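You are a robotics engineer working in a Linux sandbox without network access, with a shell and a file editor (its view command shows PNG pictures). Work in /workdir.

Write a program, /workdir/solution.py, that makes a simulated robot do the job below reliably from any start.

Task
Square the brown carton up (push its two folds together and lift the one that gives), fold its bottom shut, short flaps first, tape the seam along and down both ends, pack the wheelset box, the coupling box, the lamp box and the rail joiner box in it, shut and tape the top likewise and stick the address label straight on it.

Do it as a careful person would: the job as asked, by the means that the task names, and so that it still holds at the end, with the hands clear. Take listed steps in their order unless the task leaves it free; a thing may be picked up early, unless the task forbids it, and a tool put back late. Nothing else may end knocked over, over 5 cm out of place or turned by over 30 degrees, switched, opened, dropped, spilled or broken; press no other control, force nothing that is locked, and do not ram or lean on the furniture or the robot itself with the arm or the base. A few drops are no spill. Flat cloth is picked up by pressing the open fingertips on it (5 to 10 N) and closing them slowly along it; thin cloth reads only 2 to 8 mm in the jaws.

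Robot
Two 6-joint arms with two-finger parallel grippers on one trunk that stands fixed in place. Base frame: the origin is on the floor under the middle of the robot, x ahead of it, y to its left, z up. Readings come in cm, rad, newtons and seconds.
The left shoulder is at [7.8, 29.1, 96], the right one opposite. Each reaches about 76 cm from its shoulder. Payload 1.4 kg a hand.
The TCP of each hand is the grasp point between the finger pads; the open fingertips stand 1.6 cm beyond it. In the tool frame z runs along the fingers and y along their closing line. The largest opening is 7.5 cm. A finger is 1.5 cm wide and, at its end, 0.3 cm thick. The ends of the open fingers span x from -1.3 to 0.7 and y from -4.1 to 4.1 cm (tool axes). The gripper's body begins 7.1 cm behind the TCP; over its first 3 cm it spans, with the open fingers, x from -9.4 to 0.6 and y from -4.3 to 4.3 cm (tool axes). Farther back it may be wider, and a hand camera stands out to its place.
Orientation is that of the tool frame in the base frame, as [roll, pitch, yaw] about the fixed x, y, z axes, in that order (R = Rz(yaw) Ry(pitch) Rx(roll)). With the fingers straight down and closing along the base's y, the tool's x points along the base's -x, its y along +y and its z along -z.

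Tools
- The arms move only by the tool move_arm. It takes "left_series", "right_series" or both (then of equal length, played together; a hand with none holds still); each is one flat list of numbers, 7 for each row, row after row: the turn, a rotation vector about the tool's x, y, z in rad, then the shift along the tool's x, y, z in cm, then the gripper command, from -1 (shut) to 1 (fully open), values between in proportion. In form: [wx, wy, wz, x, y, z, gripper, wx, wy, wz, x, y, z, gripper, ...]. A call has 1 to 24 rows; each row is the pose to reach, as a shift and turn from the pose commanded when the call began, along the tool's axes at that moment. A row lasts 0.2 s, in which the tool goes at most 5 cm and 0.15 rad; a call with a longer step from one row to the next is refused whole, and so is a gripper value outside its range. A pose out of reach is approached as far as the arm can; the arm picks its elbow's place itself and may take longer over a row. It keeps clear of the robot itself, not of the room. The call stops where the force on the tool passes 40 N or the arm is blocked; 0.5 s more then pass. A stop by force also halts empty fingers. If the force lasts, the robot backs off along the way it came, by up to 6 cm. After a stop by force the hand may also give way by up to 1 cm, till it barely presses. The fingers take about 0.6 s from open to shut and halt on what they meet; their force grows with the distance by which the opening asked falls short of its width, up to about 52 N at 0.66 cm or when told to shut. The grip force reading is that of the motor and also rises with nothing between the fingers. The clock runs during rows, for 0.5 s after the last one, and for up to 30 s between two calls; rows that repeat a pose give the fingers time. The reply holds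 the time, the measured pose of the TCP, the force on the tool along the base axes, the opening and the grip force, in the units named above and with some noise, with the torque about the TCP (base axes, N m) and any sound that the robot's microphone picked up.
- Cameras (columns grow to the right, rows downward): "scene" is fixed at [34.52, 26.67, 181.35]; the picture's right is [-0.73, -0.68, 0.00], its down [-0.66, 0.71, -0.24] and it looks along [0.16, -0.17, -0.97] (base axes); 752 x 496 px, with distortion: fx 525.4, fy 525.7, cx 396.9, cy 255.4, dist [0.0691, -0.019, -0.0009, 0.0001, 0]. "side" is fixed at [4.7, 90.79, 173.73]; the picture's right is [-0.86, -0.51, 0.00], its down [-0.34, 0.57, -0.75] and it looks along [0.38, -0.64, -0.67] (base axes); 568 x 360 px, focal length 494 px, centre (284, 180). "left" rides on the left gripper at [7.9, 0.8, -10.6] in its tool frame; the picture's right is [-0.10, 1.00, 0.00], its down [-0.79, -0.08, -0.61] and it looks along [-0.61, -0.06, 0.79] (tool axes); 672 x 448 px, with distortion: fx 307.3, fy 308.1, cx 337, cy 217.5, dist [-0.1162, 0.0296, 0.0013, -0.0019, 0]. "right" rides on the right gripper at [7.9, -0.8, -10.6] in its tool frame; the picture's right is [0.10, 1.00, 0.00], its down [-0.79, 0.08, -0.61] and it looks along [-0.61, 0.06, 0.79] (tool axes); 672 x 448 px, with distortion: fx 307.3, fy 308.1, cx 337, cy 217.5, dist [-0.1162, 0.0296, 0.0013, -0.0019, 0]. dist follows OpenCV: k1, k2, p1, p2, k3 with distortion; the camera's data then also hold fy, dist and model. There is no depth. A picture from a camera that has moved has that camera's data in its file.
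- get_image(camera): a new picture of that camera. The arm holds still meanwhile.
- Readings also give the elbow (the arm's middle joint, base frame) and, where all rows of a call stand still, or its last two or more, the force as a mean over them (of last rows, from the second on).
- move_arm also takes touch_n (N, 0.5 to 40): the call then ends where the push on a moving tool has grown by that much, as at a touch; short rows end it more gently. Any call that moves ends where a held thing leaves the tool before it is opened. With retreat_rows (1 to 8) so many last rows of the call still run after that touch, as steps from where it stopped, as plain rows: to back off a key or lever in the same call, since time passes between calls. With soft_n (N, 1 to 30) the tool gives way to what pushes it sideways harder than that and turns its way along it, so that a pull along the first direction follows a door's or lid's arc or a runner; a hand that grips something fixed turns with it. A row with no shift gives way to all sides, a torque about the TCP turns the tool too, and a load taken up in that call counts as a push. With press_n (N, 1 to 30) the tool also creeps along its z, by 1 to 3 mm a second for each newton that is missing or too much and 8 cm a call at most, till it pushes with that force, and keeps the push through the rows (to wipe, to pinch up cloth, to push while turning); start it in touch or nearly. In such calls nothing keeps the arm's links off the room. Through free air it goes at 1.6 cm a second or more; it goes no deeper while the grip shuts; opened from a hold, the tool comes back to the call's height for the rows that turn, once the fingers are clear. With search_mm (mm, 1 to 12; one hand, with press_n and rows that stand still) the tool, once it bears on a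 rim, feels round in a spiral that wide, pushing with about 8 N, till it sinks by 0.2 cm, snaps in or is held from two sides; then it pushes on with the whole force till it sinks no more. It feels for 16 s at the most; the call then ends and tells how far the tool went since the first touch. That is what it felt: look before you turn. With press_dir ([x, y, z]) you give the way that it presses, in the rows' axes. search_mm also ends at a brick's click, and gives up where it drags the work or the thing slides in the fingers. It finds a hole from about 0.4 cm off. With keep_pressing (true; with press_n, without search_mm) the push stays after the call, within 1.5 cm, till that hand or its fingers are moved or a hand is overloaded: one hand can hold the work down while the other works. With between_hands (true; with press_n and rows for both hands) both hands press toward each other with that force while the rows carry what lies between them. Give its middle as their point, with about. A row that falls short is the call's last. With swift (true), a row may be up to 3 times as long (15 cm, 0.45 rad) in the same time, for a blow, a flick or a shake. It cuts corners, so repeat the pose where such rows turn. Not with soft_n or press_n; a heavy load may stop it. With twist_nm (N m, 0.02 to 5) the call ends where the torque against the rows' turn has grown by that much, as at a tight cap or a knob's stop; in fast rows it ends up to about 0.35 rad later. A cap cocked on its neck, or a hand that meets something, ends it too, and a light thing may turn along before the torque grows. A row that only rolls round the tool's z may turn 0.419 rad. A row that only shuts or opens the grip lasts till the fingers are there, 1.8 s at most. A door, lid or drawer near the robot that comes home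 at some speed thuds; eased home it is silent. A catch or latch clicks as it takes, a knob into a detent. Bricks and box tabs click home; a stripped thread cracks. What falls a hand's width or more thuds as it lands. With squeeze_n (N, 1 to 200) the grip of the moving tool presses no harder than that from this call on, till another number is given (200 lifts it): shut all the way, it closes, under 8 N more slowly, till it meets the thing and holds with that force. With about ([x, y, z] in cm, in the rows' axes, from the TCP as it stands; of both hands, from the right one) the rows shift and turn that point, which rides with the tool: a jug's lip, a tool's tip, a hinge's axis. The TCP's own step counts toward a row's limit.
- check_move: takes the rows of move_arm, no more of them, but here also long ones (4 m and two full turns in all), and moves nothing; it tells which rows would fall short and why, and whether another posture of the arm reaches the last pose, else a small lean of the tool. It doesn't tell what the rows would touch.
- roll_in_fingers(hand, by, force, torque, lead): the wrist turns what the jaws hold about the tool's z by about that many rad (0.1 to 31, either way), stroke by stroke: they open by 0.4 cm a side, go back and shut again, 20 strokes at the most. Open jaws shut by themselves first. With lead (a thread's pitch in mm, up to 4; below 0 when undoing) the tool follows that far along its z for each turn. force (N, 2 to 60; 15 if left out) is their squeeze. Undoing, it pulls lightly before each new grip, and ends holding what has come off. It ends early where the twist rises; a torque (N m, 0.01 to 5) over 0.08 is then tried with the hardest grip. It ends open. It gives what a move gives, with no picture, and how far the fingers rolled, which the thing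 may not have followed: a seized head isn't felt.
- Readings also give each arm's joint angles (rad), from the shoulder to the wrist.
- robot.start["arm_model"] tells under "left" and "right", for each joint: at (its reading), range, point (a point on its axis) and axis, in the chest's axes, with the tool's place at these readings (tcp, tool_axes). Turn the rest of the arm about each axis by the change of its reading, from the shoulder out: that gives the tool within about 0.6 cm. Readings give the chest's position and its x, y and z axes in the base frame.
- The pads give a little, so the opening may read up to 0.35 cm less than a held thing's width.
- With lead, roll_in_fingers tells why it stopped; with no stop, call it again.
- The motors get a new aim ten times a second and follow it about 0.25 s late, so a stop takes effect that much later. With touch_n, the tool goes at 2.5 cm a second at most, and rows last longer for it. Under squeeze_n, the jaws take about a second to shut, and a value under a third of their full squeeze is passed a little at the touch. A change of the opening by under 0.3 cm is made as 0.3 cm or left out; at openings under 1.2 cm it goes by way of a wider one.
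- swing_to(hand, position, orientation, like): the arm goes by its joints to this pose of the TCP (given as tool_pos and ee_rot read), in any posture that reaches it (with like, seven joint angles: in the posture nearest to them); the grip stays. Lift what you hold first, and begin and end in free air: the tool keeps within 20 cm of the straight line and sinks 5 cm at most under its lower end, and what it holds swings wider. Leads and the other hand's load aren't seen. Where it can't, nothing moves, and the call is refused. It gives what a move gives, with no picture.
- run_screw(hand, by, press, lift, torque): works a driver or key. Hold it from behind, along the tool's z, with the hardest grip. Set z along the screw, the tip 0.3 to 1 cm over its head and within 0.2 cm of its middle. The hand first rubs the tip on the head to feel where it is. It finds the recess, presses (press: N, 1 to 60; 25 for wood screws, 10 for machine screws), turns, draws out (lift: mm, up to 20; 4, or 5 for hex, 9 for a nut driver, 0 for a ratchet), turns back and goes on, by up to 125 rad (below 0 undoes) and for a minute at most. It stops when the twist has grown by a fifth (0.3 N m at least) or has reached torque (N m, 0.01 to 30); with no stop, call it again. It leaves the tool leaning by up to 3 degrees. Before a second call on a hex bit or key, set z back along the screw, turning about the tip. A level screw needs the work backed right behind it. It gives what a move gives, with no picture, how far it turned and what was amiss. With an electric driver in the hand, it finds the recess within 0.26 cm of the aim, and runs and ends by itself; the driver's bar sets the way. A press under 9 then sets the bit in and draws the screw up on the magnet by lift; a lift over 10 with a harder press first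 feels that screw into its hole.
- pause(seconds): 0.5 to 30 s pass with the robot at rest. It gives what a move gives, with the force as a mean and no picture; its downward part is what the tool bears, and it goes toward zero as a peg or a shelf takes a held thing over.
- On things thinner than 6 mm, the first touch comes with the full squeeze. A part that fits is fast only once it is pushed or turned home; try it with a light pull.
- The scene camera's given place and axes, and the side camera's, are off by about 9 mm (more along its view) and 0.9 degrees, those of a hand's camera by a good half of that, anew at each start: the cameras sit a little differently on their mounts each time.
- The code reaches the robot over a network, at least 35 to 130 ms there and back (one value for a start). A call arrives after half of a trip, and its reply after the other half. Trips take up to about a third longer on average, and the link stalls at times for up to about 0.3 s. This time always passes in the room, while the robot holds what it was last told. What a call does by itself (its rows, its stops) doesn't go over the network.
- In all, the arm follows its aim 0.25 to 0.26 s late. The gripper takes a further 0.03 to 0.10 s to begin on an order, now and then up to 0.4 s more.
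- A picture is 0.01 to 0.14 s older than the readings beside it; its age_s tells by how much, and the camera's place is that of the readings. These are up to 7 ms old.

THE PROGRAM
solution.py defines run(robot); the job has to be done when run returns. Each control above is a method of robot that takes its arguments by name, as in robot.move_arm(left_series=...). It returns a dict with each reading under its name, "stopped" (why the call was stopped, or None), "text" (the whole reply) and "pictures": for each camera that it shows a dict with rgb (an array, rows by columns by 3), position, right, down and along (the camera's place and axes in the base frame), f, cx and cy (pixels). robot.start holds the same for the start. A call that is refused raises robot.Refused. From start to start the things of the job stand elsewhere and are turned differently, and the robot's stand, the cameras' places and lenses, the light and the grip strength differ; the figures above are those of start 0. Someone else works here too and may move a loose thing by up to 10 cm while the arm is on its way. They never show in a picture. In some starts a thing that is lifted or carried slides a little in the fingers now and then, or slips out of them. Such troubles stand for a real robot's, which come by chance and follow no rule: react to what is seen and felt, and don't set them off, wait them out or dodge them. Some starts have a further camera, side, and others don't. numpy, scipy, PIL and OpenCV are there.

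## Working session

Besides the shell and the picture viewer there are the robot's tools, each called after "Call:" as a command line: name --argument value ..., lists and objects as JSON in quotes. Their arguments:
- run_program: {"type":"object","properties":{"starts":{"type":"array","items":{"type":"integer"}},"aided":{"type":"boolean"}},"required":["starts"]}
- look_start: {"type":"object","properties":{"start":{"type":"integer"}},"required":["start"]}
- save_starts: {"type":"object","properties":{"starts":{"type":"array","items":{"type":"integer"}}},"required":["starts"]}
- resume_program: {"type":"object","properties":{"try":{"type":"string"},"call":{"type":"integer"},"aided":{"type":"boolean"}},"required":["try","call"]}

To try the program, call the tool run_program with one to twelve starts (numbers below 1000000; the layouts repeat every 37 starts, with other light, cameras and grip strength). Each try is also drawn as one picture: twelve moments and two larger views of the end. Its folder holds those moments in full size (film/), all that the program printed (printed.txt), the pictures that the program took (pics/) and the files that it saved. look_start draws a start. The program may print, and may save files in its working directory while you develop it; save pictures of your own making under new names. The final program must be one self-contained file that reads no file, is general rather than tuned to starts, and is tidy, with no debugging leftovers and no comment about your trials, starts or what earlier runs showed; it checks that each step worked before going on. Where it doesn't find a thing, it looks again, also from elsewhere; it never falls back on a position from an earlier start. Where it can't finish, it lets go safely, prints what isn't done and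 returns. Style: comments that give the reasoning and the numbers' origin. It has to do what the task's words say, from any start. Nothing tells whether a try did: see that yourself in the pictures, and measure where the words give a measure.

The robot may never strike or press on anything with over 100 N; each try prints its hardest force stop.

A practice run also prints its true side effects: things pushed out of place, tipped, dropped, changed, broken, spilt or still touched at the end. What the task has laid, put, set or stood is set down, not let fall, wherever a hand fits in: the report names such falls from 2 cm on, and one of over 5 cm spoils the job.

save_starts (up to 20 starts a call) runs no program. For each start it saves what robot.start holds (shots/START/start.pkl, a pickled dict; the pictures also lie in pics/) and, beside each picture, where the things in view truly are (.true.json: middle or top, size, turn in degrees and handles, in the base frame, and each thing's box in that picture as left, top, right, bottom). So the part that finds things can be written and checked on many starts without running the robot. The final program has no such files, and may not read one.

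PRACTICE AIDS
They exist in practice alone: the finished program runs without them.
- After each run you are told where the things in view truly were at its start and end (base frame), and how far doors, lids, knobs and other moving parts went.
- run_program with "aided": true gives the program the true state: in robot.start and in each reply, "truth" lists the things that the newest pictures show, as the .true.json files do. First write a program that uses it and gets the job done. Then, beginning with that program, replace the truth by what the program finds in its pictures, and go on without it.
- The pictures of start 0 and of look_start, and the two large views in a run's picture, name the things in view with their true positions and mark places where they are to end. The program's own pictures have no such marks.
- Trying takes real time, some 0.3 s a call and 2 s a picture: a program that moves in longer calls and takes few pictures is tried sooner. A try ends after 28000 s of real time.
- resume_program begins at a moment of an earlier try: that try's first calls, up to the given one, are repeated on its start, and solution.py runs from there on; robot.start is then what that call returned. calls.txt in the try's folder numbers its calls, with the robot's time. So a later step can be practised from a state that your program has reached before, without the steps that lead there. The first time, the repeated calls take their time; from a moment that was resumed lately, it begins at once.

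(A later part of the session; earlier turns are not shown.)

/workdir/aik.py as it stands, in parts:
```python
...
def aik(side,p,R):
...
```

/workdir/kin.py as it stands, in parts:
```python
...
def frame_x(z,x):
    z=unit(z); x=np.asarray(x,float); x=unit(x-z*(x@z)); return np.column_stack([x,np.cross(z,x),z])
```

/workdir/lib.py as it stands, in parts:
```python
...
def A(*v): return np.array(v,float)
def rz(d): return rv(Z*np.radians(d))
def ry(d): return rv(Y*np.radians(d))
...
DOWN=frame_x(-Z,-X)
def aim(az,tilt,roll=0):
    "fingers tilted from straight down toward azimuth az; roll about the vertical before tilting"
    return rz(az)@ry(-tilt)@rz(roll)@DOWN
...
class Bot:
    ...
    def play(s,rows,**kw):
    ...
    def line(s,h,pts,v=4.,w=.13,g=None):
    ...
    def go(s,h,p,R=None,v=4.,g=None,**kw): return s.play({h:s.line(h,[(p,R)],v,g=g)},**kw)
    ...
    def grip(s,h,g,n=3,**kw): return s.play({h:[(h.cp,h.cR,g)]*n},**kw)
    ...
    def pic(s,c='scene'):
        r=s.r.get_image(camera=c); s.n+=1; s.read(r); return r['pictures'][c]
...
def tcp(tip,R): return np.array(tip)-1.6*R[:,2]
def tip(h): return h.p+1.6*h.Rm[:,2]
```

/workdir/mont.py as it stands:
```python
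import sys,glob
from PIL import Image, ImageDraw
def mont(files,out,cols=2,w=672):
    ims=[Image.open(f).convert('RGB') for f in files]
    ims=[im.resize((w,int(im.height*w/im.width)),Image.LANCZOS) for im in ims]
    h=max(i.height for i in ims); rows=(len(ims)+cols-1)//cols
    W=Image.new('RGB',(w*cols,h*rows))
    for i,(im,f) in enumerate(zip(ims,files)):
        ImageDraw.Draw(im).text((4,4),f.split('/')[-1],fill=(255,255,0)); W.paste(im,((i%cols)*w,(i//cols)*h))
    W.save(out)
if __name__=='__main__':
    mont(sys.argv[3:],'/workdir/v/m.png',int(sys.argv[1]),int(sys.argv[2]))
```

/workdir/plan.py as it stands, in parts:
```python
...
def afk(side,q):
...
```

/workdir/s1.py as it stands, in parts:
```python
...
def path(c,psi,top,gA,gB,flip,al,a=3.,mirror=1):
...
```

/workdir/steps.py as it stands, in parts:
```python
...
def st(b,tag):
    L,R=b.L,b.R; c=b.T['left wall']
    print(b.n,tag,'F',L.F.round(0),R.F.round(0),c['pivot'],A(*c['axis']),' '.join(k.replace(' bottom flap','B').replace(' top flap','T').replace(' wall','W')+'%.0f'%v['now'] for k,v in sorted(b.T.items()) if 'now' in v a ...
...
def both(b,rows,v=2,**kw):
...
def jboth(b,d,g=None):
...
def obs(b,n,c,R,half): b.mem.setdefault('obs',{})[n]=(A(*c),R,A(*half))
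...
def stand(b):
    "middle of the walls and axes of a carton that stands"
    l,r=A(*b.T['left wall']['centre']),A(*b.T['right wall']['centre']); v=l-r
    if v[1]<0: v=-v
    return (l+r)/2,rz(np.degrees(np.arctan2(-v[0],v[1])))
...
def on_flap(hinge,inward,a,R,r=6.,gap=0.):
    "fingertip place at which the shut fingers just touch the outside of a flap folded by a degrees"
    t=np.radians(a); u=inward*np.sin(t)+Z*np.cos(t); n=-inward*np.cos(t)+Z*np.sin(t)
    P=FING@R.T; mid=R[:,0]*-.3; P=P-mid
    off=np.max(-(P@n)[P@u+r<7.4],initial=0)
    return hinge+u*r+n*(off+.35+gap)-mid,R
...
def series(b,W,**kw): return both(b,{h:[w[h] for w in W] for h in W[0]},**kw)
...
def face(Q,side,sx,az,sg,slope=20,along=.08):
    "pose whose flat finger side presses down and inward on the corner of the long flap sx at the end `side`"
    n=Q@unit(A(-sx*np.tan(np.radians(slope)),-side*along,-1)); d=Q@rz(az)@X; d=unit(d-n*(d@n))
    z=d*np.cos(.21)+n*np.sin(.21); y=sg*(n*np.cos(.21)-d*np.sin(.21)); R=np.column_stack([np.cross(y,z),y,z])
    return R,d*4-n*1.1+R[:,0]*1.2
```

Call:
resume_program --try "043_start31" --call 84 --aided true

```text
start 31: the program ran to its end; ended at 208 s after 20 calls; force stops 0; side effects: carton back bottom is still touched; carton front bottom is still touched; picture: runs/044_start31/film.png
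truly, at the start (base frame, cm): brown carton middle [48.0, 20.5, 80.2], turned -90.0 degrees; wheelset box middle [45.0, -12.7, 83.1], turned 0.0 degrees; brown carton inside top [44.0, 20.5, 87.6], turned -90.0 degrees; coupling box middle [44.9, -22.1, 82.6], turned 2.0 degrees; lamp box middle [55.3, -12.7, 82.8], turned -2.0 degrees; rail joiner box middle [55.0, -22.1, 82.7], turned -2.0 degrees; address label middle [67.0, -17.5, 88.9], turned -90.0 degrees; spares board middle [56.0, -17.5, 80.7], turned -90.0 degrees; brown carton back bottom flap middle [39.7, 6.0, 81.1], turned to 0.0 degrees (shut 90.0, open 0.0); brown carton right bottom flap middle [40.1, 2.7, 80.4], turned to -0.0 degrees (shut 90.0, open 0.0); brown carton front bottom flap middle [39.7, 20.5, 80.2], turned to 0.0 degrees (shut 90.0, open 0.0); brown carton left bottom flap middle [40.1, 23.8, 80.8], turned to 0.0 degrees (shut 90.0, open 0.0); brown carton back wall middle [48.0, 6.0, 81.1], turned to 178.0 degrees (shut 90.0, open 0.0); label feeder middle [69.6, -17.5, 85.1], turned -90.0 degrees; brown carton right wall middle [48.0, 2.7, 80.4], turned to 2.0 degrees (shut 90.0, open 0.0); brown carton left wall middle [48.0, 23.8, 80.8], turned to 2.0 degrees (shut 90.0, open 0.0)
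truly, at the end (base frame, cm): brown carton middle [36.5, 19.4, 91.9], turned -116.0 degrees; wheelset box middle [45.0, -12.7, 83.1], turned 0.0 degrees; brown carton inside top [43.1, 16.1, 95.9], turned -116.0 degrees; coupling box middle [44.9, -22.1, 82.6], turned 2.0 degrees; lamp box middle [55.3, -12.7, 82.8], turned -2.0 degrees; rail joiner box middle [55.0, -22.1, 82.7], turned -2.0 degrees; address label middle [67.0, -17.5, 88.9], turned -90.0 degrees; brown carton back wall middle [49.7, 12.5, 91.9], turned to 91.3 degrees (shut 90.0, open 0.0); brown carton back bottom flap middle [47.4, 13.6, 99.2], turned to 42.7 degrees (shut 90.0, open 0.0); brown carton left bottom flap middle [46.1, 22.3, 96.2], turned to 88.4 degrees (shut 90.0, open 0.0); brown carton front bottom flap middle [39.4, 17.9, 98.2], turned to 61.6 degrees (shut 90.0, open 0.0); brown carton right bottom flap middle [40.1, 9.6, 96.2], turned to 87.4 degrees (shut 90.0, open 0.0); brown carton left wall middle [47.8, 25.5, 91.9], turned to 88.7 degrees (shut 90.0, open 0.0); brown carton back top flap middle [49.7, 12.5, 83.6], turned to -0.5 degrees (shut 90.0, open 0.0); brown carton right wall middle [38.4, 6.4, 91.9], turned to 88.7 degrees (shut 90.0, open 0.0); brown carton left top flap middle [47.8, 25.5, 84.0], turned to -0.0 degrees (shut 90.0, open 0.0)
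truly, parts that move: brown carton back bottom flap turns from 90 (shut) to 0 (open) degrees: 0 at the start, -1.4 to 90.3 on the way, 42.7 at the end; brown carton right bottom flap turns from 90 (shut) to 0 (open) degrees: -0 at the start, -0 to 132.9 on the way, 87.4 at the end; brown carton front bottom flap turns from 90 (shut) to 0 (open) degrees: 0 at the start, -2.1 to 62.9 on the way, 61.6 at the end; brown carton left bottom flap turns from 90 (shut) to 0 (open) degrees: 0 at the start, 0 to 126.4 on the way, 88.4 at the end; brown carton back wall turns from 90 (shut) to 0 (open) degrees: 178 at the start, 90.6 to 178 on the way, 91.3 at the end; brown carton right wall turns from 90 (shut) to 0 (open) degrees: 2 at the start, 2 to 89.4 on the way, 88.7 at the end; brown carton left wall turns from 90 (shut) to 0 (open) degrees: 2 at the start, 2 to 89.4 on the way, 88.7 at the end; brown carton right top flap turns from 90 (shut) to 0 (open) degrees: -0 at the start, -0 to -0 on the way, -0 at the end
85 66 [0.94 0.46 3.02] F [1. 0. 2.] [-3. -3. 10.] [55.8, 23.0, 91.9] [0. 0. 1.] backB43 leftB97 leftW89 rightB98
86 72 [0.34 0.52 0.13] F [-1. -0.  1.] [-2. -1.  4.] [56.2, 23.0, 91.9] [0. 0. 1.] backB74 leftB96 leftW89 rightB97
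87 lifted F [ 1.  0. -1.] [-1. -1.  6.] [56.2, 23.0, 91.9] [0. 0. 1.] backB74 leftB88 leftW89 rightB89
   !! ['left hand out of reach, approached as far as the arm can: row 5 (row 5: joint 4 at its end (1 is at the shoulder); short by 0.5 cm']
88 out F [-2.  1. -2.] [-2. -1.  5.] [56.2, 23.0, 91.9] [0. 0. 1.] backB74 backT6 leftB88 leftW89 rightB89
89 90 [0.71 0.61 1.02] F [-1.  1. -1.] [-1. -1.  9.] [56.2, 23.0, 91.9] [0. 0. 1.] backB90 backT7 leftB90 leftW89 rightB90
91 off F [-1.  0. -1.] [-1. -0. -1.] [56.2, 23.0, 91.9] [0. 0. 1.] backB46 leftB86 leftW89 rightB87
   UNREACHABLE right [ 49.53  11.54 102.35] -0.35266786485369894 [-0.72  1.01  0.24  1.26  1.77  0.27]
   !! ["right hand out of reach, approached as far as the arm can: row 4 (row 4: the arm can't take that pose from this posture; short by "]
94 shut F [0. 0. 0.] [ 3. -1.  2.] [53.4, 21.0, 91.9] [0. 0. 1.] backB50 leftB86 leftW89 rightB88
95 press [1.   0.49 0.31] F [ 0. -1. -0.] [-3. -7. 18.] [53.9, 22.0, 91.9] [ 0.02 -0.01  1.  ] backB46 leftB85 leftW89 rightB87
96 press [1.8  0.81 0.16] F [ 1. -1. -0.] [-3. -9. 19.] [54.5, 22.3, 91.9] [ 0.06 -0.02  1.  ] backB46 leftB85 leftW89 rightB87
98 0 F [-3.  1.  1.] [-1. -6. 17.] [55.2, 22.1, 91.8] [ 0.07 -0.03  1.  ] backB48 backT4 frontB5 leftB86 leftW89 rightB88
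99 10 F [-6.  2.  1.] [ 2. -6. 13.] [55.5, 22.0, 91.8] [ 0.08 -0.03  1.  ] backB50 backT5 frontB12 leftB86 leftW88 rightB88
100 20 F [-6.  2.  3.] [ 5. -5. 12.] [55.8, 21.9, 91.7] [ 0.08 -0.03  1.  ] backB52 backT7 frontB19 leftB86 leftW88 rightB88
101 35 F [-8.  2.  5.] [ 6. -5. 10.] [56.2, 21.7, 91.6] [ 0.07 -0.03  1.  ] backB51 backT12 frontB34 leftB86 leftW89 rightB88
102 60 F [-5.  1.  4.] [ 4. -6. 10.] [56.3, 21.7, 91.6] [ 0.06 -0.02  1.  ] backB51 backT13 frontB63 leftB88 leftW89 rightB88
103 90 F [-4.  1.  5.] [ 2. -2.  3.] [54.1, 22.1, 91.9] [0. 0. 1.] backB43 frontB62 leftB88 leftW89 rightB87
```

```bash
cd /workdir
cat > s5.py <<'E'
from steps import *
for c in (A(47.2,13.7,91.9),A(46.5,15,84.6)):
  Q=rz(-7.5)
  for t in (15,20,25):
    R=Q@aim(0,t,0); print(t,[round(float(aik(1,tcp(c+Q@A(x,3,z),R),R)[1]),2) for x,z in ((-12,12),(-11,9),(-9,7),(-4,8),(-1.5,3.5))])
  for az,t in ((30,55),(40,55),(40,60),(50,60),(40,68),(50,50)):
    R=Q@aim(az,t,0); print(az,t,[round(float(aik(-1,tcp(c+Q@A(x,y,z),R),R)[1]),2) for x,y,z in ((2,4,12),(0,4,5),(0,4,1),(0,0,5))])
E
python3 s5.py
cat > solution.py <<'E'
import sys; sys.path.insert(0,'/workdir')
from steps import *
def run(robot):
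    b=Bot(robot); L,R=b.L,b.R; b.verbose=False
    b.go(R,R.cp+rz(-7.5)@X*2.5+Z*.3,v=.6); st(b,'shift')
    c,Q=stand(b); print(c); b.mem['obs'].pop('f'); b.mem['obs'].pop('n'); obs(b,'n',c-Q@X*7.4,Q,(.3,10.6,12))
    RL=Q@aim(0,18,0)
    near=lambda a,r,gap=0:on_flap(c+Q@A(-7.25,3,4.6),Q@X,a,RL,r,gap)
    jboth(b,{L:near(0,5.5,2)},1)
    for a,r,g in ((0,5.5,0),(8,4.7,-.5),(18,4,-1),(30,4.5,-1),(45,5.5,-1),(65,6,-.8),(90,6,-.8)):
        series(b,[{L:near(a,r,g)}],v=.6); st(b,a)
    b.pic('side')
    c,Q=stand(b)
    b.go(R,R.p+Z*5+Q@X*2,v=1.5); b.go(R,R.cp+Z*3-Q@Y*4); st(b,'R off'); b.pic('side')
E
```

```text
15 [0.15, 0.27, 0.34, 0.23, 0.38]
20 [0.26, 0.38, 0.45, 0.37, 0.52]
25 [0.36, 0.48, 0.56, 0.5, 0.66]
30 55 [-0.19, 0.12, 0.24, 0.39]
40 55 [-0.11, 0.22, 0.34, 0.47]
40 60 [0.06, 0.38, 0.49, 0.64]
50 60 [0.11, 0.44, 0.55, 0.68]
40 68 [0.32, 0.62, 0.72, 0.88]
50 50 [-0.24, 0.1, 0.22, 0.34]
15 [0.46, 0.57, 0.64, 0.55, 0.68]
20 [0.55, 0.67, 0.75, 0.68, 0.82]
25 [0.65, 0.77, 0.86, 0.8, 0.95]
30 55 [0.02, 0.26, 0.34, 0.54]
40 55 [0.11, 0.37, 0.44, 0.64]
40 60 [0.27, 0.52, 0.58, 0.79]
50 60 [0.33, 0.58, 0.64, 0.84]
40 68 [0.51, 0.72, 0.77, 1.0]
50 50 [-0.01, 0.27, 0.34, 0.53]
```

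Call:
resume_program --try "044_start31" --call 89 --aided true

```text
start 31: the program ran to its end; ended at 199 s after 13 calls; force stops 0; side effects: carton is still touched; carton front bottom is still touched; picture: runs/045_start31/film.png
truly, at the start (base frame, cm): brown carton middle [48.0, 20.5, 80.2], turned -90.0 degrees; wheelset box middle [45.0, -12.7, 83.1], turned 0.0 degrees; brown carton inside top [44.0, 20.5, 87.6], turned -90.0 degrees; coupling box middle [44.9, -22.1, 82.6], turned 2.0 degrees; lamp box middle [55.3, -12.7, 82.8], turned -2.0 degrees; rail joiner box middle [55.0, -22.1, 82.7], turned -2.0 degrees; address label middle [67.0, -17.5, 88.9], turned -90.0 degrees; spares board middle [56.0, -17.5, 80.7], turned -90.0 degrees; brown carton back bottom flap middle [39.7, 6.0, 81.1], turned to 0.0 degrees (shut 90.0, open 0.0); brown carton right bottom flap middle [40.1, 2.7, 80.4], turned to -0.0 degrees (shut 90.0, open 0.0); brown carton front bottom flap middle [39.7, 20.5, 80.2], turned to 0.0 degrees (shut 90.0, open 0.0); brown carton left bottom flap middle [40.1, 23.8, 80.8], turned to 0.0 degrees (shut 90.0, open 0.0); brown carton back wall middle [48.0, 6.0, 81.1], turned to 178.0 degrees (shut 90.0, open 0.0); label feeder middle [69.6, -17.5, 85.1], turned -90.0 degrees; brown carton right wall middle [48.0, 2.7, 80.4], turned to 2.0 degrees (shut 90.0, open 0.0); brown carton left wall middle [48.0, 23.8, 80.8], turned to 2.0 degrees (shut 90.0, open 0.0)
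truly, at the end (base frame, cm): brown carton middle [51.5, 17.8, 92.7], turned -137.0 degrees; wheelset box middle [45.0, -12.7, 83.1], turned 0.0 degrees; coupling box middle [44.9, -22.1, 82.6], turned 2.0 degrees; lamp box middle [55.3, -12.7, 82.8], turned -2.0 degrees; address label middle [67.0, -17.5, 88.9], turned -90.0 degrees; brown carton front bottom flap middle [52.7, 16.2, 100.5], turned to 24.2 degrees (shut 90.0, open 0.0); brown carton right bottom flap middle [51.7, 7.7, 96.2], turned to 90.0 degrees (shut 90.0, open 0.0); brown carton back bottom flap middle [60.2, 9.1, 98.7], turned to 53.1 degrees (shut 90.0, open 0.0); brown carton right wall middle [49.0, 5.3, 91.9], turned to 92.5 degrees (shut 90.0, open 0.0); brown carton front top flap middle [51.4, 18.4, 84.5], turned to 0.2 degrees (shut 90.0, open 0.0); brown carton left bottom flap middle [62.2, 16.9, 96.6], turned to 89.2 degrees (shut 90.0, open 0.0); brown carton back wall middle [62.1, 7.4, 91.8], turned to 87.5 degrees (shut 90.0, open 0.0); brown carton right top flap middle [48.9, 6.0, 84.1], turned to 3.2 degrees (shut 90.0, open 0.0); brown carton left wall middle [64.7, 19.9, 92.6], turned to 92.5 degrees (shut 90.0, open 0.0); brown carton back top flap middle [61.2, 8.8, 83.8], turned to 17.3 degrees (shut 90.0, open 0.0); brown carton left top flap middle [64.4, 20.4, 84.7], turned to 0.6 degrees (shut 90.0, open 0.0)
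truly, parts that move: brown carton back bottom flap turns from 90 (shut) to 0 (open) degrees: 0 at the start, 0 to 90.3 on the way, 53.1 at the end; brown carton right bottom flap turns from 90 (shut) to 0 (open) degrees: -0 at the start, -0 to 98.4 on the way, 90 at the end; brown carton front bottom flap turns from 90 (shut) to 0 (open) degrees: 0 at the start, -1.5 to 25.9 on the way, 24.2 at the end; brown carton left bottom flap turns from 90 (shut) to 0 (open) degrees: 0 at the start, 0 to 97.1 on the way, 89.2 at the end; brown carton back wall turns from 90 (shut) to 0 (open) degrees: 178 at the start, 87.5 to 178 on the way, 87.5 at the end; brown carton right wall turns from 90 (shut) to 0 (open) degrees: 2 at the start, 2 to 92.5 on the way, 92.5 at the end; brown carton left wall turns from 90 (shut) to 0 (open) degrees: 2 at the start, 2 to 92.5 on the way, 92.5 at the end; brown carton front top flap turns from 90 (shut) to 0 (open) degrees: 5.8 at the start, 0 to 5.8 on the way, 0.2 at the end
90 shift F [-1.  2. -1.] [-2. -2.  9.] [56.2, 23.0, 91.9] [0. 0. 1.] backB90 backT10 leftB90 leftW89 rightB90
[48.45 13.85 92.15]
92 0 F [-0.  1. -0.] [-2. -0.  9.] [58.2, 23.1, 91.7] [ 0.1  -0.02  0.99] backB90 backT10 leftB90 leftW89 rightB90
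93 8 F [-2.  0.  0.] [-1. -1.  8.] [58.2, 23.1, 91.7] [ 0.1  -0.02  0.99] backB90 backT10 leftB90 leftW89 rightB90
94 18 F [-4.  1.  0.] [-1. -1.  7.] [58.8, 22.9, 91.7] [ 0.09 -0.02  1.  ] backB90 backT12 frontB4 leftB90 leftW89 rightB90
95 30 F [-3.  2.  0.] [-1. -0.  8.] [61.6, 21.6, 92.0] [ 0.08 -0.04  1.  ] backB90 backT12 frontB6 leftB90 leftW92 rightB90
96 45 F [-3.  2.  2.] [1. 0. 7.] [61.6, 21.6, 92.0] [ 0.08 -0.04  1.  ] backB90 backT13 frontB10 leftB90 leftW92 rightB90
97 65 F [-2.  3.  5.] [1. 1. 5.] [61.6, 21.6, 92.0] [ 0.08 -0.04  1.  ] backB90 backT17 frontB21 leftB90 leftW92 rightB90
98 90 F [-1.  4.  7.] [1. 1. 6.] [61.6, 21.6, 92.0] [ 0.08 -0.04  1.  ] backB90 backT18 frontB26 leftB90 leftW92 rightB90 rightT3
101 R off F [-2.  3.  7.] [ 1.  2. -0.] [69.7, 14.7, 92.1] [ 0.02 -0.07  1.  ] backB53 backT18 frontB24 leftB89 leftW92 rightB90 rightT3
```

```bash
cd /workdir
cat >> steps.py <<'E'
def gripped(c,Q,sx,a,tilt,r=4.5,y=-7.3,down=0.,end=-1):
    "tip pose of a hand that holds the long flap sx by its corner while the flap stands at a degrees"
    T=Q@ry(-sx*a); return c+Q@A(sx*7.4,0,4.6-down)+T@A(0,-end*y,r),T@aim(-90*end,tilt,0)
E
cat > s5.py <<'E'
from steps import *
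for c in (A(46.5,15,91.9),A(46.5,15,84.6)):
 for psi in (0,-12):
  Q=rz(psi)
  for sx in (1,-1):
    out=[]
    for tilt in (62,70,78,86):
      m=[]
      for a,y in ((0,-13),(0,-7.3),(35,-7.3),(70,-7.3),(70,-13)):
        p,R=gripped(c,Q,sx,a,tilt,y=y); m.append(float(aik(-1,tcp(p,R),R)[1]))
      out.append(f'{tilt}: '+' '.join('%.2f'%x for x in m)+' |')
    print(c[2],psi,sx,*out)
E
python3 s5.py
```

```text
91.9 0 1 62: -0.03 -0.13 0.79 0.72 0.69 | 70: 0.16 0.08 0.73 0.72 0.69 | 78: 0.33 0.30 0.58 0.66 0.56 | 86: 0.26 0.36 0.45 0.51 0.38 |
91.9 0 -1 62: 0.65 0.73 0.17 -0.34 -0.62 | 70: 0.53 0.64 0.36 0.13 0.08 | 78: 0.44 0.56 0.36 0.21 0.11 | 86: 0.37 0.51 0.40 0.34 0.22 |
91.9 -12 1 62: 0.50 0.30 1.05 0.72 0.66 | 70: 0.62 0.53 0.99 0.64 0.59 | 78: 0.54 0.64 0.85 0.57 0.51 | 86: 0.49 0.60 0.72 0.49 0.42 |
91.9 -12 -1 62: 0.90 0.99 0.57 0.23 0.16 | 70: 0.83 0.92 0.58 0.33 0.24 | 78: 0.77 0.87 0.62 0.46 0.35 | 86: 0.68 0.78 0.69 0.57 0.49 |
84.6 0 1 62: 0.20 0.10 0.88 0.52 0.46 | 70: 0.38 0.28 0.73 0.47 0.42 | 78: 0.33 0.42 0.58 0.43 0.38 | 86: 0.26 0.36 0.45 0.37 0.32 |
84.6 0 -1 62: 0.65 0.73 0.38 -0.23 -0.49 | 70: 0.53 0.64 0.36 0.13 0.08 | 78: 0.44 0.56 0.36 0.21 0.11 | 86: 0.37 0.51 0.40 0.34 0.22 |
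84.6 -12 1 62: 0.72 0.54 1.14 0.45 0.34 | 70: 0.62 0.70 0.97 0.37 0.27 | 78: 0.54 0.64 0.76 0.30 0.20 | 86: 0.49 0.60 0.53 0.24 0.14 |
84.6 -12 -1 62: 0.90 0.99 0.57 0.23 0.16 | 70: 0.77 0.92 0.58 0.33 0.24 | 78: 0.65 0.81 0.62 0.46 0.35 | 86: 0.41 0.47 0.48 0.34 0.25 |
```

```bash
cd /workdir; cat >> steps.py <<'E'
def roll_flap(b,c,Q,sx,top=72):
    R=b.R; G=lambda a,**k:{R:gripped(c,Q,sx,a,80,**k)}
    jboth(b,G(0,y=-13.5),.2); series(b,[G(0)],v=1.5); st(b,'in')
    b.grip(R,-1); st(b,f'grip {R.w}')
    series(b,[G(0,down=1)],v=.6)
    for a in (15,30,50,top):
        series(b,[G(a-8,down=1.2),G(a,down=1.2)],v=.7); st(b,f'{a} {tip(R)-G(a)[R][0]} {np.degrees(lg(R.Rm@R.cR.T)).round()}')
    return G
E
cat > solution.py <<'E'
import sys; sys.path.insert(0,'/workdir')
from steps import *
def run(robot):
    b=Bot(robot); L,R=b.L,b.R; b.verbose=False
    c,Q=stand(b)
    G=roll_flap(b,c,Q,1); b.pic('side')
    b.go(L,L.cp+Z*2-Q@X*.8,v=1); b.go(L,L.cp+Z*7-Q@X*1.,v=2)
    series(b,[G(50,down=.5),G(40)],v=1); b.grip(R,-.4); series(b,[G(40,y=-13.5)]); st(b,'released')
    c,Q=stand(b); b.mem['obs'].pop('f'); obs(b,'f',c+Q@A(5,0,7.5),Q,(2.6,10.6,3))
    jboth(b,{L:(c+Q@A(2,17,16),Q@aim(-30,40,0))},-1)
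    G=roll_flap(b,c,Q,-1); b.pic('side')
E
```

```text
(no output)
```

Call:
resume_program --try "043_start31" --call 76 --aided true

```text
start 31: the program ran to its end; ended at 203 s after 24 calls; force stops 0; side effects: carton front bottom is still touched; picture: runs/046_start31/film.png
truly, at the start (base frame, cm): brown carton middle [48.0, 20.5, 80.2], turned -90.0 degrees; wheelset box middle [45.0, -12.7, 83.1], turned 0.0 degrees; brown carton inside top [44.0, 20.5, 87.6], turned -90.0 degrees; coupling box middle [44.9, -22.1, 82.6], turned 2.0 degrees; lamp box middle [55.3, -12.7, 82.8], turned -2.0 degrees; rail joiner box middle [55.0, -22.1, 82.7], turned -2.0 degrees; address label middle [67.0, -17.5, 88.9], turned -90.0 degrees; spares board middle [56.0, -17.5, 80.7], turned -90.0 degrees; brown carton back bottom flap middle [39.7, 6.0, 81.1], turned to 0.0 degrees (shut 90.0, open 0.0); brown carton right bottom flap middle [40.1, 2.7, 80.4], turned to -0.0 degrees (shut 90.0, open 0.0); brown carton front bottom flap middle [39.7, 20.5, 80.2], turned to 0.0 degrees (shut 90.0, open 0.0); brown carton left bottom flap middle [40.1, 23.8, 80.8], turned to 0.0 degrees (shut 90.0, open 0.0); brown carton back wall middle [48.0, 6.0, 81.1], turned to 178.0 degrees (shut 90.0, open 0.0); label feeder middle [69.6, -17.5, 85.1], turned -90.0 degrees; brown carton right wall middle [48.0, 2.7, 80.4], turned to 2.0 degrees (shut 90.0, open 0.0); brown carton left wall middle [48.0, 23.8, 80.8], turned to 2.0 degrees (shut 90.0, open 0.0)
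truly, at the end (base frame, cm): brown carton middle [41.3, 15.8, 91.9], turned -101.0 degrees; wheelset box middle [45.0, -12.7, 83.1], turned 0.0 degrees; brown carton inside top [48.6, 14.3, 95.9], turned -101.0 degrees; coupling box middle [44.9, -22.1, 82.6], turned 2.0 degrees; lamp box middle [55.3, -12.7, 82.8], turned -2.0 degrees; rail joiner box middle [55.0, -22.1, 82.7], turned -2.0 degrees; address label middle [67.0, -17.5, 88.9], turned -90.0 degrees; brown carton right bottom flap middle [47.2, 7.4, 96.2], turned to 88.5 degrees (shut 90.0, open 0.0); brown carton right wall middle [46.4, 3.8, 91.9], turned to 89.6 degrees (shut 90.0, open 0.0); brown carton front bottom flap middle [44.8, 15.1, 97.5], turned to 73.5 degrees (shut 90.0, open 0.0); brown carton back bottom flap middle [53.7, 13.2, 99.5], turned to 35.7 degrees (shut 90.0, open 0.0); brown carton right top flap middle [46.4, 3.8, 84.0], turned to -0.0 degrees (shut 90.0, open 0.0); brown carton back wall middle [55.8, 12.8, 91.9], turned to 90.4 degrees (shut 90.0, open 0.0); brown carton left bottom flap middle [49.9, 21.2, 96.2], turned to 88.7 degrees (shut 90.0, open 0.0); brown carton front top flap middle [41.3, 15.8, 83.6], turned to -0.2 degrees (shut 90.0, open 0.0); brown carton left wall middle [50.7, 24.8, 91.9], turned to 89.6 degrees (shut 90.0, open 0.0)
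truly, parts that move: brown carton back bottom flap turns from 90 (shut) to 0 (open) degrees: 0 at the start, -3.4 to 72.1 on the way, 35.7 at the end; brown carton right bottom flap turns from 90 (shut) to 0 (open) degrees: -0 at the start, -0 to 132.9 on the way, 88.5 at the end; brown carton front bottom flap turns from 90 (shut) to 0 (open) degrees: 0 at the start, -2.1 to 73.5 on the way, 73.5 at the end; brown carton left bottom flap turns from 90 (shut) to 0 (open) degrees: 0 at the start, 0 to 126.4 on the way, 88.7 at the end; brown carton back wall turns from 90 (shut) to 0 (open) degrees: 178 at the start, 90.3 to 178 on the way, 90.4 at the end; brown carton right wall turns from 90 (shut) to 0 (open) degrees: 2 at the start, 2 to 89.7 on the way, 89.6 at the end; brown carton left wall turns from 90 (shut) to 0 (open) degrees: 2 at the start, 2 to 89.7 on the way, 89.6 at the end; brown carton right top flap turns from 90 (shut) to 0 (open) degrees: -0 at the start, -0 to -0 on the way, -0 at the end
78 in F [ 1. -1.  2.] [-3. -2.  0.] [55.7, 22.9, 91.9] [0. 0. 1.] leftB97 leftW87 rightB98
79 grip 0.27 F [-0. -1.  2.] [-1. -0.  1.] [55.9, 22.9, 91.9] [0. 0. 1.] backB-3 leftB97 leftW88 rightB99
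81 15 [ 0.11  0.17 -0.  ] [ 1. -2.  1.] F [1. 0. 1.] [ 2. -0.  6.] [56.0, 23.0, 91.9] [0. 0. 1.] backB12 leftB97 leftW88 rightB99
82 30 [0.18 0.14 0.24] [ 1. -2.  0.] F [0. 0. 1.] [0. 1. 4.] [56.0, 22.9, 91.9] [0. 0. 1.] backB28 leftB97 leftW88 rightB99
83 50 [0.2  0.18 0.51] [ 2. -3.  0.] F [1. 0. 1.] [0. 1. 4.] [56.0, 22.9, 91.9] [0. 0. 1.] backB49 leftB97 leftW88 rightB99
84 72 [0.07 0.05 0.73] [ 2. -4.  0.] F [ 1. -0.  2.] [1. 1. 5.] [56.0, 22.8, 92.1] [ 0.   -0.01  1.  ] backB72 leftB98 leftW88 rightB99
90 released F [-1.  0. -1.] [-1. -0.  0.] [56.1, 22.9, 91.9] [0. 0. 1.] backB38 leftB84 leftW89 rightB87
93 in F [-2. -0. -1.] [-0. -0.  1.] [56.1, 22.9, 91.9] [0. 0. 1.] backB38 leftB84 leftW89 rightB87
94 grip 0.25 F [-1. -0. -0.] [-0. -2. -0.] [56.7, 22.3, 91.9] [0. 0. 1.] backB38 frontB3 leftB84 leftW89 rightB87
96 15 [ 0.25  0.21 -0.37] [ 1. -3.  0.] F [-1. -0. -1.] [-1. -2.  3.] [57.4, 22.7, 92.2] [ 0.   -0.02  1.  ] backB38 frontB15 leftB84 leftW89 rightB87
97 30 [ 0.2   0.21 -0.4 ] [ 1. -3.  0.] F [-1. -0. -1.] [-3. -2.  3.] [57.9, 22.9, 92.2] [ 0.   -0.01  1.  ] backB36 frontB31 leftB85 leftW90 rightB86
98 50 [-0.06  0.26 -0.41] [ 1. -2.  1.] F [-1. -0.  0.] [-1. -1.  5.] [57.8, 23.1, 91.9] [0. 0. 1.] backB36 frontB51 leftB87 leftW90 rightB87
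99 72 [-0.39  0.08 -0.23] [ 1. -2.  1.] F [-0.  0.  0.] [0. 0. 5.] [57.8, 23.1, 91.9] [0. 0. 1.] backB36 frontB74 leftB89 leftW90 rightB88
```

```bash
cd /workdir
cat runs/020*/solution.py; cat runs/023*/solution.py; cat runs/023*/printed.txt | cut -c1-200 | head -30
```

```text
import sys; sys.path.insert(0,'/workdir')
from lib import *
from aik import aik
def tcp(tip,R): return np.array(tip)-1.6*R[:,2]
def tip(h): return h.p+1.6*h.Rm[:,2]
def run(robot):
    b=Bot(robot); L,R=b.L,b.R
    b.verbose=False
    def st(tag):
        g=b.T['red tape gun']; print(b.n,tag,'F',L.F,'M',L.M,'err',L.p-L.cp,np.degrees(lg(L.Rm@L.cR.T)).round(1),'w',L.w,g['handles'][0],g['yaw'],g['tilt'],b.T['brown carton']['centre'])
    g=b.T['red tape gun']; H=A(*g['handles'][0]); G=rz(g['yaw'])
    b.jgo(L,H+Z*9,G@DOWN,1); b.go(L,H-Z*.5); b.grip(L,-1); st('grip')
    P=A(43,38,82.4); G=rz(95)
    b.go(L,P,G@DOWN); st('turned'); b.grip(L,1); b.go(L,P+Z*9)
    g=b.T['red tape gun']; H=A(*g['handles'][0]); G=rz(g['yaw']); P=H+G@X*4-Z*.8
    b.jgo(L,P+Z*9,G@rz(180)@DOWN); b.go(L,P); st('at'); b.grip(L,-1); st('grip2'); b.pic('left')
    b.go(L,P+Z*8,v=2); st('lift'); b.pic('side')
    def pose(rol,gam,psi=-15):
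        s=rz(psi)@Y; g=np.radians(gam); gx=-s*np.sin(g)-Z*np.cos(g); gy=-s*np.cos(g)+Z*np.sin(g); gz=np.cross(gx,gy)
        return rol+gx*(4-23.5)+gy*3.3-gz*.8,frame_x(-gz,gx)
    c=A(*b.T['brown carton']['centre'])
    b.go(L,P+Z*18)
    b.jgo(L,*pose(c+A(0,0,12),20)); st('upright')
    b.jgo(R,c+A(2,-17,8),aim(60,45,-60),-1)
    b.pic('side'); b.pic('right')
    b.mem['c']=c
import sys; sys.path.insert(0,'/workdir')
from lib import *
from aik import aik
def tcp(tip,R): return np.array(tip)-1.6*R[:,2]
def tip(h): return h.p+1.6*h.Rm[:,2]
def run(robot):
    b=Bot(robot); L,R=b.L,b.R
    b.verbose=False
    def rol(): return L.p+L.Rm@A(19.5,0,.8)+L.Rm@A(0,3.3,0)
    def st(tag):
        g=b.T['red tape gun']; print(b.n,tag,'F',L.F,'M',L.M,'err',np.degrees(lg(L.Rm@L.cR.T)).round(1),'rol',rol(),g['centre'],b.T['brown carton']['centre'],[k for k in b.T if 'tape' in k and 'gun' not in k])
    def pose(rol,gam,psi=-5):
        s=rz(psi)@Y; g=np.radians(gam); gx=-s*np.sin(g)-Z*np.cos(g); gy=-s*np.cos(g)+Z*np.sin(g); gz=np.cross(gx,gy)
        return rol+gx*(4-23.5)+gy*3.3-gz*.8,frame_x(-gz,gx)
    c=A(*b.T['brown carton']['centre'])
    RR=aim(80,35,0)
    b.go(R,tcp(c+A(-2,-20,2),RR),RR,g=1); b.grip(R,1,10,press_n=8,press_dir=list(R.cR.T@-Z),keep_pressing=True);st('held')
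    for gam in (0,-25,-42,60):
        b.go(L,*pose(c+A(0,2,8),gam)); b.pic('right')
        b.go(L,*pose(c+A(0,2,-1),gam),v=1); st('on')
        b.go(L,*pose(c+A(0,7,-1),gam),v=1); st('5')
        b.go(L,*pose(c+A(0,7,8),gam),v=1); st('up')
    b.pic('right'); b.pic('side')
17 held F [ 1.1  0.5 -3.8] M [ 0.13 -0.05 -0.01] err [ 2.7  4.4 -0.1] rol [44.85 13.68 90.03] [44.1, 13.7, 105.9] [45.2, 13.0, 80.5] []
20 on F [-1.4  1.3  6.2] M [0.55 0.22 0.01] err [ 0.3 -3.2 -0.2] rol [48.1  14.94 80.9 ] [44.8, 10.3, 96.2] [45.2, 13.0, 80.2] []
21 5 F [ 1.  -0.5  1.7] M [ 0.34 -0.07 -0.03] err [ 0.5 -2.9 -0.4] rol [48.14 19.9  80.72] [44.8, 15.0, 96.0] [45.2, 13.0, 80.2] []
22 up F [ 0.1 -0.1 -4.3] M [ 0.04 -0.06  0.03] err [2.6 3.7 0.1] rol [45.2  20.97 86.47] [43.6, 15.5, 101.4] [45.2, 13.0, 80.5] []
25 on F [-1.1  0.2  3.9] M [0.94 0.05 0.04] err [ 5.  -0.5 -0.1] rol [47.05 16.44 80.67] [44.0, 5.3, 91.6] [45.2, 13.0, 80.2] []
26 5 F [-1.7 -0.4  2.8] M [0.75 0.08 0.08] err [ 5.2 -0.1 -0.3] rol [46.83 21.6  80.37] [43.8, 10.4, 91.3] [45.2, 13.0, 80.2] []
27 up F [-0.9  0.4 -5.2] M [-0.1  -0.07 -0.02] err [ 2.1  2.7 -0.1] rol [45.86 20.59 87.15] [43.5, 10.0, 98.5] [45.2, 13.0, 80.5] []
30 on F [-4.4  5.6 14.7] M [ 0.13  0.94 -0.44] err [-3.  -4.4  2. ] rol [47.31 14.81 81.41] [44.0, 2.4, 90.3] [45.2, 13.0, 80.5] []
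31 5 F [ 1.8 -2.2  9.8] M [ 0.47  0.09 -0.05] err [-1.6 -4.7 -2.4] rol [48.69 18.33 81.68] [44.3, 5.6, 90.3] [45.2, 13.0, 80.5] []
32 up F [ 0.3 -0.5 -4.8] M [-0.15  0.01  0.01] err [ 0.9  1.9 -0.3] rol [46.35 20.11 87.32] [43.3, 7.0, 95.3] [45.2, 13.0, 80.5] []
   !! ['left hand out of reach, approached as far as the arm can: row 9 (row 9: joint 4 at its end (1 is at the shoulder); short by 1.0 cm']
35 on F [-0.1  0.8  1.1] M [-0.48  0.15 -0.03] err [0. 0. 0.] rol [46.74 14.29 82.24] [45.4, 24.7, 94.1] [45.2, 13.0, 80.5] []
   !! ['left hand out of reach, approached as far as the arm can: row 3 (row 3: joint 4 at its end (1 is at the shoulder); short by 1.0 cm']
36 5 F [-0.1 -1.1  3.7] M [-0.82  0.24  0.05] err [0. 0. 0.] rol [46.54 15.39 82.01] [45.5, 26.0, 93.6] [45.2, 13.1, 80.5] []
37 up F [ 0.5 -0.1 -5.5] M [ 0.31 -0.05 -0.02] err [6.6 1.7 0.3] rol [46.06 21.08 85.34] [44.9, 29.6, 98.4] [45.2, 13.1, 80.5] []
```

```bash
cd /workdir; cat fitk.py; python3 fitk.py
```

```text
import pickle,numpy as np
from util import *; from kin import *; from aik import aik
np.set_printoptions(precision=2,suppress=True,linewidth=200)
D=[]
f=open('v/log.bin','rb')
while True:
    try: D.append(pickle.load(f))
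    except EOFError: break
m=load(31); K={1:Kin(m['arm_model']['left'],np.array(m['chest position'])),-1:Kin(m['arm_model']['right'],np.array(m['chest position']))}
dq=[];tau=[]
for side,cp,cR,p,R,q,F,M in D:
    pp,RR,P,Ax=K[side].fk(q,True)
    Jv=np.cross(Ax,pp-P).T; Jw=Ax.T
    e=np.r_[p-cp,lg(R@cR.T)]
    dq.append(np.linalg.solve(np.vstack([Jv,Jw]),e)); tau.append(Jv.T@F/100+Jw.T@M)
dq=np.array(dq);tau=np.array(tau); print(len(dq))
for j in range(6):
    k=np.polyfit(dq[:,j],tau[:,j],1); print(j,k,np.std(tau[:,j]-np.polyval(k,dq[:,j])),np.std(tau[:,j]),np.degrees(np.abs(dq[:,j]).max()))
1076
0 [266.99  -0.46] 1.1350247996560694 2.1018287864884413 1.7437259418837032
1 [13.29 -0.35] 1.5183006527247525 1.5426935037379343 19.988339091649287
2 [6.41 0.17] 1.3421056840709398 1.365046588040795 43.31603310381422
3 [13.22  0.09] 0.5938364054634333 0.8570881060635268 18.622722021124183
4 [11.94 -0.  ] 0.22701326027617025 0.7147225819747932 15.186816949228474
5 [11.09 -0.01] 0.10787881310490471 0.24879336344662495 4.750469975685283
```

```bash
cd /workdir; cat >> steps.py <<'E'
STIFF=A(250,250,250,11.5,11.5,11)*100
def lean(side,p,R,loads):
    "command that leaves the TCP at p,R while the loads [(point in tool,force)] bend the joints"
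    q=aik(side,p,R)[0]; pp,RR,_=afk(side,q+1e-4*np.eye(6))
    tau=sum(((pp+RR@k)-(p+R@k))@F for k,F in loads)/1e-4
    return afk(side,q-tau/STIFF)[:2]
def glide(b,h,poses,v=1.,**kw):
    "rows through TCP poses"
    return b.play({h:b.line(h,poses,v)},**kw)
def paw(Q,az):
    d=Q@rz(az)@X; z=d*np.cos(.21)-Z*np.sin(.21); y=-Z*np.cos(.21)-d*np.sin(.21)
    return np.column_stack([np.cross(y,z),y,z])
ROL=A(19.5,3.3,.8); GUNW=(A(7.5,0,-.3),-Z*4.3)
def gun_pose(rol,gam,Q):
    s=Q@Y; g=np.radians(gam); gx=-s*np.sin(g)-Z*np.cos(g); R=frame_x(Q@X,gx)
    return rol-R@ROL,R
def gun_cloud():
    P=[(x,0,0,2) for x in (-9,-5,-1)]+[(9+4*np.cos(a),-2.45+4*np.sin(a),z,1.6) for a in np.arange(0,6.2,.8) for z in (-1,2.5)]+[(x,y,z,1.4) for x,y in((19.5,3.3),(17,1),(15,2.5)) for z in (-1,2.7)]
    P=np.array(P); return P[:,:3],P[:,3]
def take_gun(b):
    L=b.L; jboth(b,{L:(A(44,48,92),rz(101+180)@DOWN)},1); b.pic('left'); b.pic('scene')
    g=b.T['red tape gun']; H=A(*g['handles'][0]); G=rz(g['yaw']); P=H+G@X*4-Z*.8; Rr=G@rz(180)@DOWN
    b.go(L,P+Z*6,Rr); b.go(L,P,v=2); b.grip(L,-1); b.mem['park']=(P,Rr)
    glide(b,L,[lean(1,P+Z*u,Rr,[GUNW]) for u in (0,6)],v=1.5)
    b.mem['obs'].pop('gun'); b.mem['held']={'left':gun_cloud()}
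def rol(h): return h.p+h.Rm@ROL
E
cat > solution.py <<'E'
import sys; sys.path.insert(0,'/workdir')
from steps import *
def run(robot):
    b=Bot(robot); L,R=b.L,b.R; b.verbose=False
    c,Q=stand(b); G=lambda a,**k:{R:gripped(c,Q,-1,a,80,**k)}
    series(b,[G(50,down=.5),G(40)],v=1); b.grip(R,-.4); series(b,[G(40,y=-13.5)]); st(b,'released')
    c,Q=stand(b); print(c,Q[0]); b.mem['obs'].pop('n'); b.mem['obs'].pop('f'); obs(b,'carton',c-Z,Q,(7.6,11,11))
    RP=paw(Q,85); print(RP); k=A(-2,4.9,-3)
    def at(z,F): p=c+Q@A(-3.2,-2,z)-RP@A(0,4.05,1.6); return lean(-1,p,RP,[(A(-3,5.5,-5),Z*F)])
    p,Rr=at(12.5,0); jboth(b,{R:(p+1.6*Rr[:,2],Rr)},1)
    for z,F in ((10,1),(8.5,6),(7,10),(5,13)):
        glide(b,R,[at(z,F)],v=.7); st(b,f'{z} {R.p+R.Rm@A(0,4.05,1.6)-c}')
    obs(b,'carton',c-Z*3.5,Q,(7.6,11,8.5)); b.mem['c']=(c,Q)
    take_gun(b)
    p,Rr=lean(1,*gun_pose(c+Q@A(0,3,9),20,Q),[GUNW]); jboth(b,{L:(p+1.6*Rr[:,2],Rr)}); st(b,f'gun {Q.T@(rol(L)-c)}')
    b.pic('side'); b.pic('right'); b.pic('scene')
E
```

```text
(no output)
```

Call:
resume_program --try "046_start31" --call 99 --aided true

```text
start 31: the program crashed; ended at 231 s after 16 calls; force stops 0; side effects: pk gun is still touched; carton front bottom is still touched; picture: runs/047_start31/film.png
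truly, at the start (base frame, cm): brown carton middle [48.0, 20.5, 80.2], turned -90.0 degrees; wheelset box middle [45.0, -12.7, 83.1], turned 0.0 degrees; brown carton inside top [44.0, 20.5, 87.6], turned -90.0 degrees; coupling box middle [44.9, -22.1, 82.6], turned 2.0 degrees; lamp box middle [55.3, -12.7, 82.8], turned -2.0 degrees; rail joiner box middle [55.0, -22.1, 82.7], turned -2.0 degrees; address label middle [67.0, -17.5, 88.9], turned -90.0 degrees; spares board middle [56.0, -17.5, 80.7], turned -90.0 degrees; brown carton back bottom flap middle [39.7, 6.0, 81.1], turned to 0.0 degrees (shut 90.0, open 0.0); brown carton right bottom flap middle [40.1, 2.7, 80.4], turned to -0.0 degrees (shut 90.0, open 0.0); brown carton front bottom flap middle [39.7, 20.5, 80.2], turned to 0.0 degrees (shut 90.0, open 0.0); brown carton left bottom flap middle [40.1, 23.8, 80.8], turned to 0.0 degrees (shut 90.0, open 0.0); brown carton back wall middle [48.0, 6.0, 81.1], turned to 178.0 degrees (shut 90.0, open 0.0); label feeder middle [69.6, -17.5, 85.1], turned -90.0 degrees; brown carton right wall middle [48.0, 2.7, 80.4], turned to 2.0 degrees (shut 90.0, open 0.0); brown carton left wall middle [48.0, 23.8, 80.8], turned to 2.0 degrees (shut 90.0, open 0.0)
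truly, at the end (base frame, cm): brown carton middle [40.2, 16.4, 91.9], turned -107.0 degrees; wheelset box middle [45.0, -12.7, 83.1], turned 0.0 degrees; brown carton inside top [47.3, 14.3, 95.8], turned -107.0 degrees; coupling box middle [44.9, -22.1, 82.6], turned 2.0 degrees; lamp box middle [55.3, -12.7, 82.8], turned -2.0 degrees; rail joiner box middle [55.0, -22.1, 82.7], turned -2.0 degrees; address label middle [67.0, -17.5, 88.9], turned -90.0 degrees; brown carton back bottom flap middle [52.2, 12.1, 99.4], turned to 35.6 degrees (shut 90.0, open 0.0); brown carton front bottom flap middle [43.7, 15.3, 96.4], turned to 90.3 degrees (shut 90.0, open 0.0); brown carton right bottom flap middle [45.4, 7.2, 96.1], turned to 90.0 degrees (shut 90.0, open 0.0); red tape gun middle [43.3, 54.8, 88.8], turned 100.0 degrees; brown carton left bottom flap middle [49.1, 20.7, 96.1], turned to 90.0 degrees (shut 90.0, open 0.0); brown carton back wall middle [54.2, 11.5, 91.9], turned to 92.7 degrees (shut 90.0, open 0.0); brown carton right wall middle [44.2, 3.7, 91.9], turned to 87.3 degrees (shut 90.0, open 0.0); brown carton left wall middle [50.3, 24.2, 91.9], turned to 87.3 degrees (shut 90.0, open 0.0); brown carton right top flap middle [44.1, 3.7, 84.0], turned to -0.0 degrees (shut 90.0, open 0.0)
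truly, parts that move: brown carton back bottom flap turns from 90 (shut) to 0 (open) degrees: 0 at the start, -3.4 to 72.1 on the way, 35.6 at the end; brown carton right bottom flap turns from 90 (shut) to 0 (open) degrees: -0 at the start, -0 to 98.8 on the way, 90 at the end; brown carton front bottom flap turns from 90 (shut) to 0 (open) degrees: 0 at the start, -1.5 to 90.3 on the way, 90.3 at the end; brown carton left bottom flap turns from 90 (shut) to 0 (open) degrees: 0 at the start, 0 to 97.9 on the way, 90 at the end; brown carton back wall turns from 90 (shut) to 0 (open) degrees: 178 at the start, 90.1 to 178 on the way, 92.7 at the end; brown carton right wall turns from 90 (shut) to 0 (open) degrees: 2 at the start, 2 to 89.9 on the way, 87.3 at the end; brown carton left wall turns from 90 (shut) to 0 (open) degrees: 2 at the start, 2 to 89.9 on the way, 87.3 at the end; brown carton front top flap turns from 90 (shut) to 0 (open) degrees: 1.3 at the start, -1.2 to 6.5 on the way, -1.2 at the end
102 released F [-1. -1. -1.] [ 1.  1. -0.] [58.7, 22.6, 91.9] [0. 0. 1.] backB36 frontB35 leftB85 leftW90 rightB85
[49.3 14.1 91.9] [0.97 0.22 0.  ]
[[ 0.95 -0.06  0.3 ]
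 [-0.31 -0.2   0.93]
 [ 0.   -0.98 -0.21]]
105 10 [-2.94 -1.18 11.23] F [ 0. -1. -0.] [ 1. -1.  6.] [58.1, 22.8, 92.1] [-0.01  0.    1.  ] backB36 frontB51 frontT3 leftB87 leftW90 rightB87
106 8.5 [-3.31 -1.62  7.51] F [ 0. -0.  0.] [ 1. -1.  5.] [56.9, 22.4, 93.8] [-0.11  0.    0.99] backB36 frontB84 frontT6 leftB89 leftW90 rightB89
107 7 [-3.43 -1.83  5.72] F [-0.  1.  0.] [-2. -3. 12.] [56.8, 21.6, 91.9] [0. 0. 1.] backB36 backT3 frontB90 leftB90 leftW89 rightB90
108 5 [-3.17 -1.49  5.15] F [-0.  0. -0.] [-4. -8. 22.] [57.1, 21.6, 91.9] [0. 0. 1.] backB36 backT5 frontB90 leftB90 leftW87 rightB90
Traceback (most recent call last):
  File "solution.py", line 14, in run
    take_gun(b)
    ~~~~~~~~^^^
  File "/workdir/steps.py", line 217, in take_gun
    b.mem['obs'].pop('gun'); b.mem['held']={'left':gun_cloud()}
    ~~~~~~~~~~~~~~~~^^^^^^^
KeyError: 'gun'
```

```bash
cd /workdir; ls runs/047*/film; python3 mont.py 2 620 $(ls runs/047*/film/*.png | tail -2) runs/047*/pics/*_scene.png | tail -1
```

```text
00_165s.png
01_174s.png
02_174s.png
03_185s.png
04_196s.png
05_196s.png
06_206s.png
07_206s.png
08_218s.png
09_225s.png
10_225s.png
11_231s.png
```

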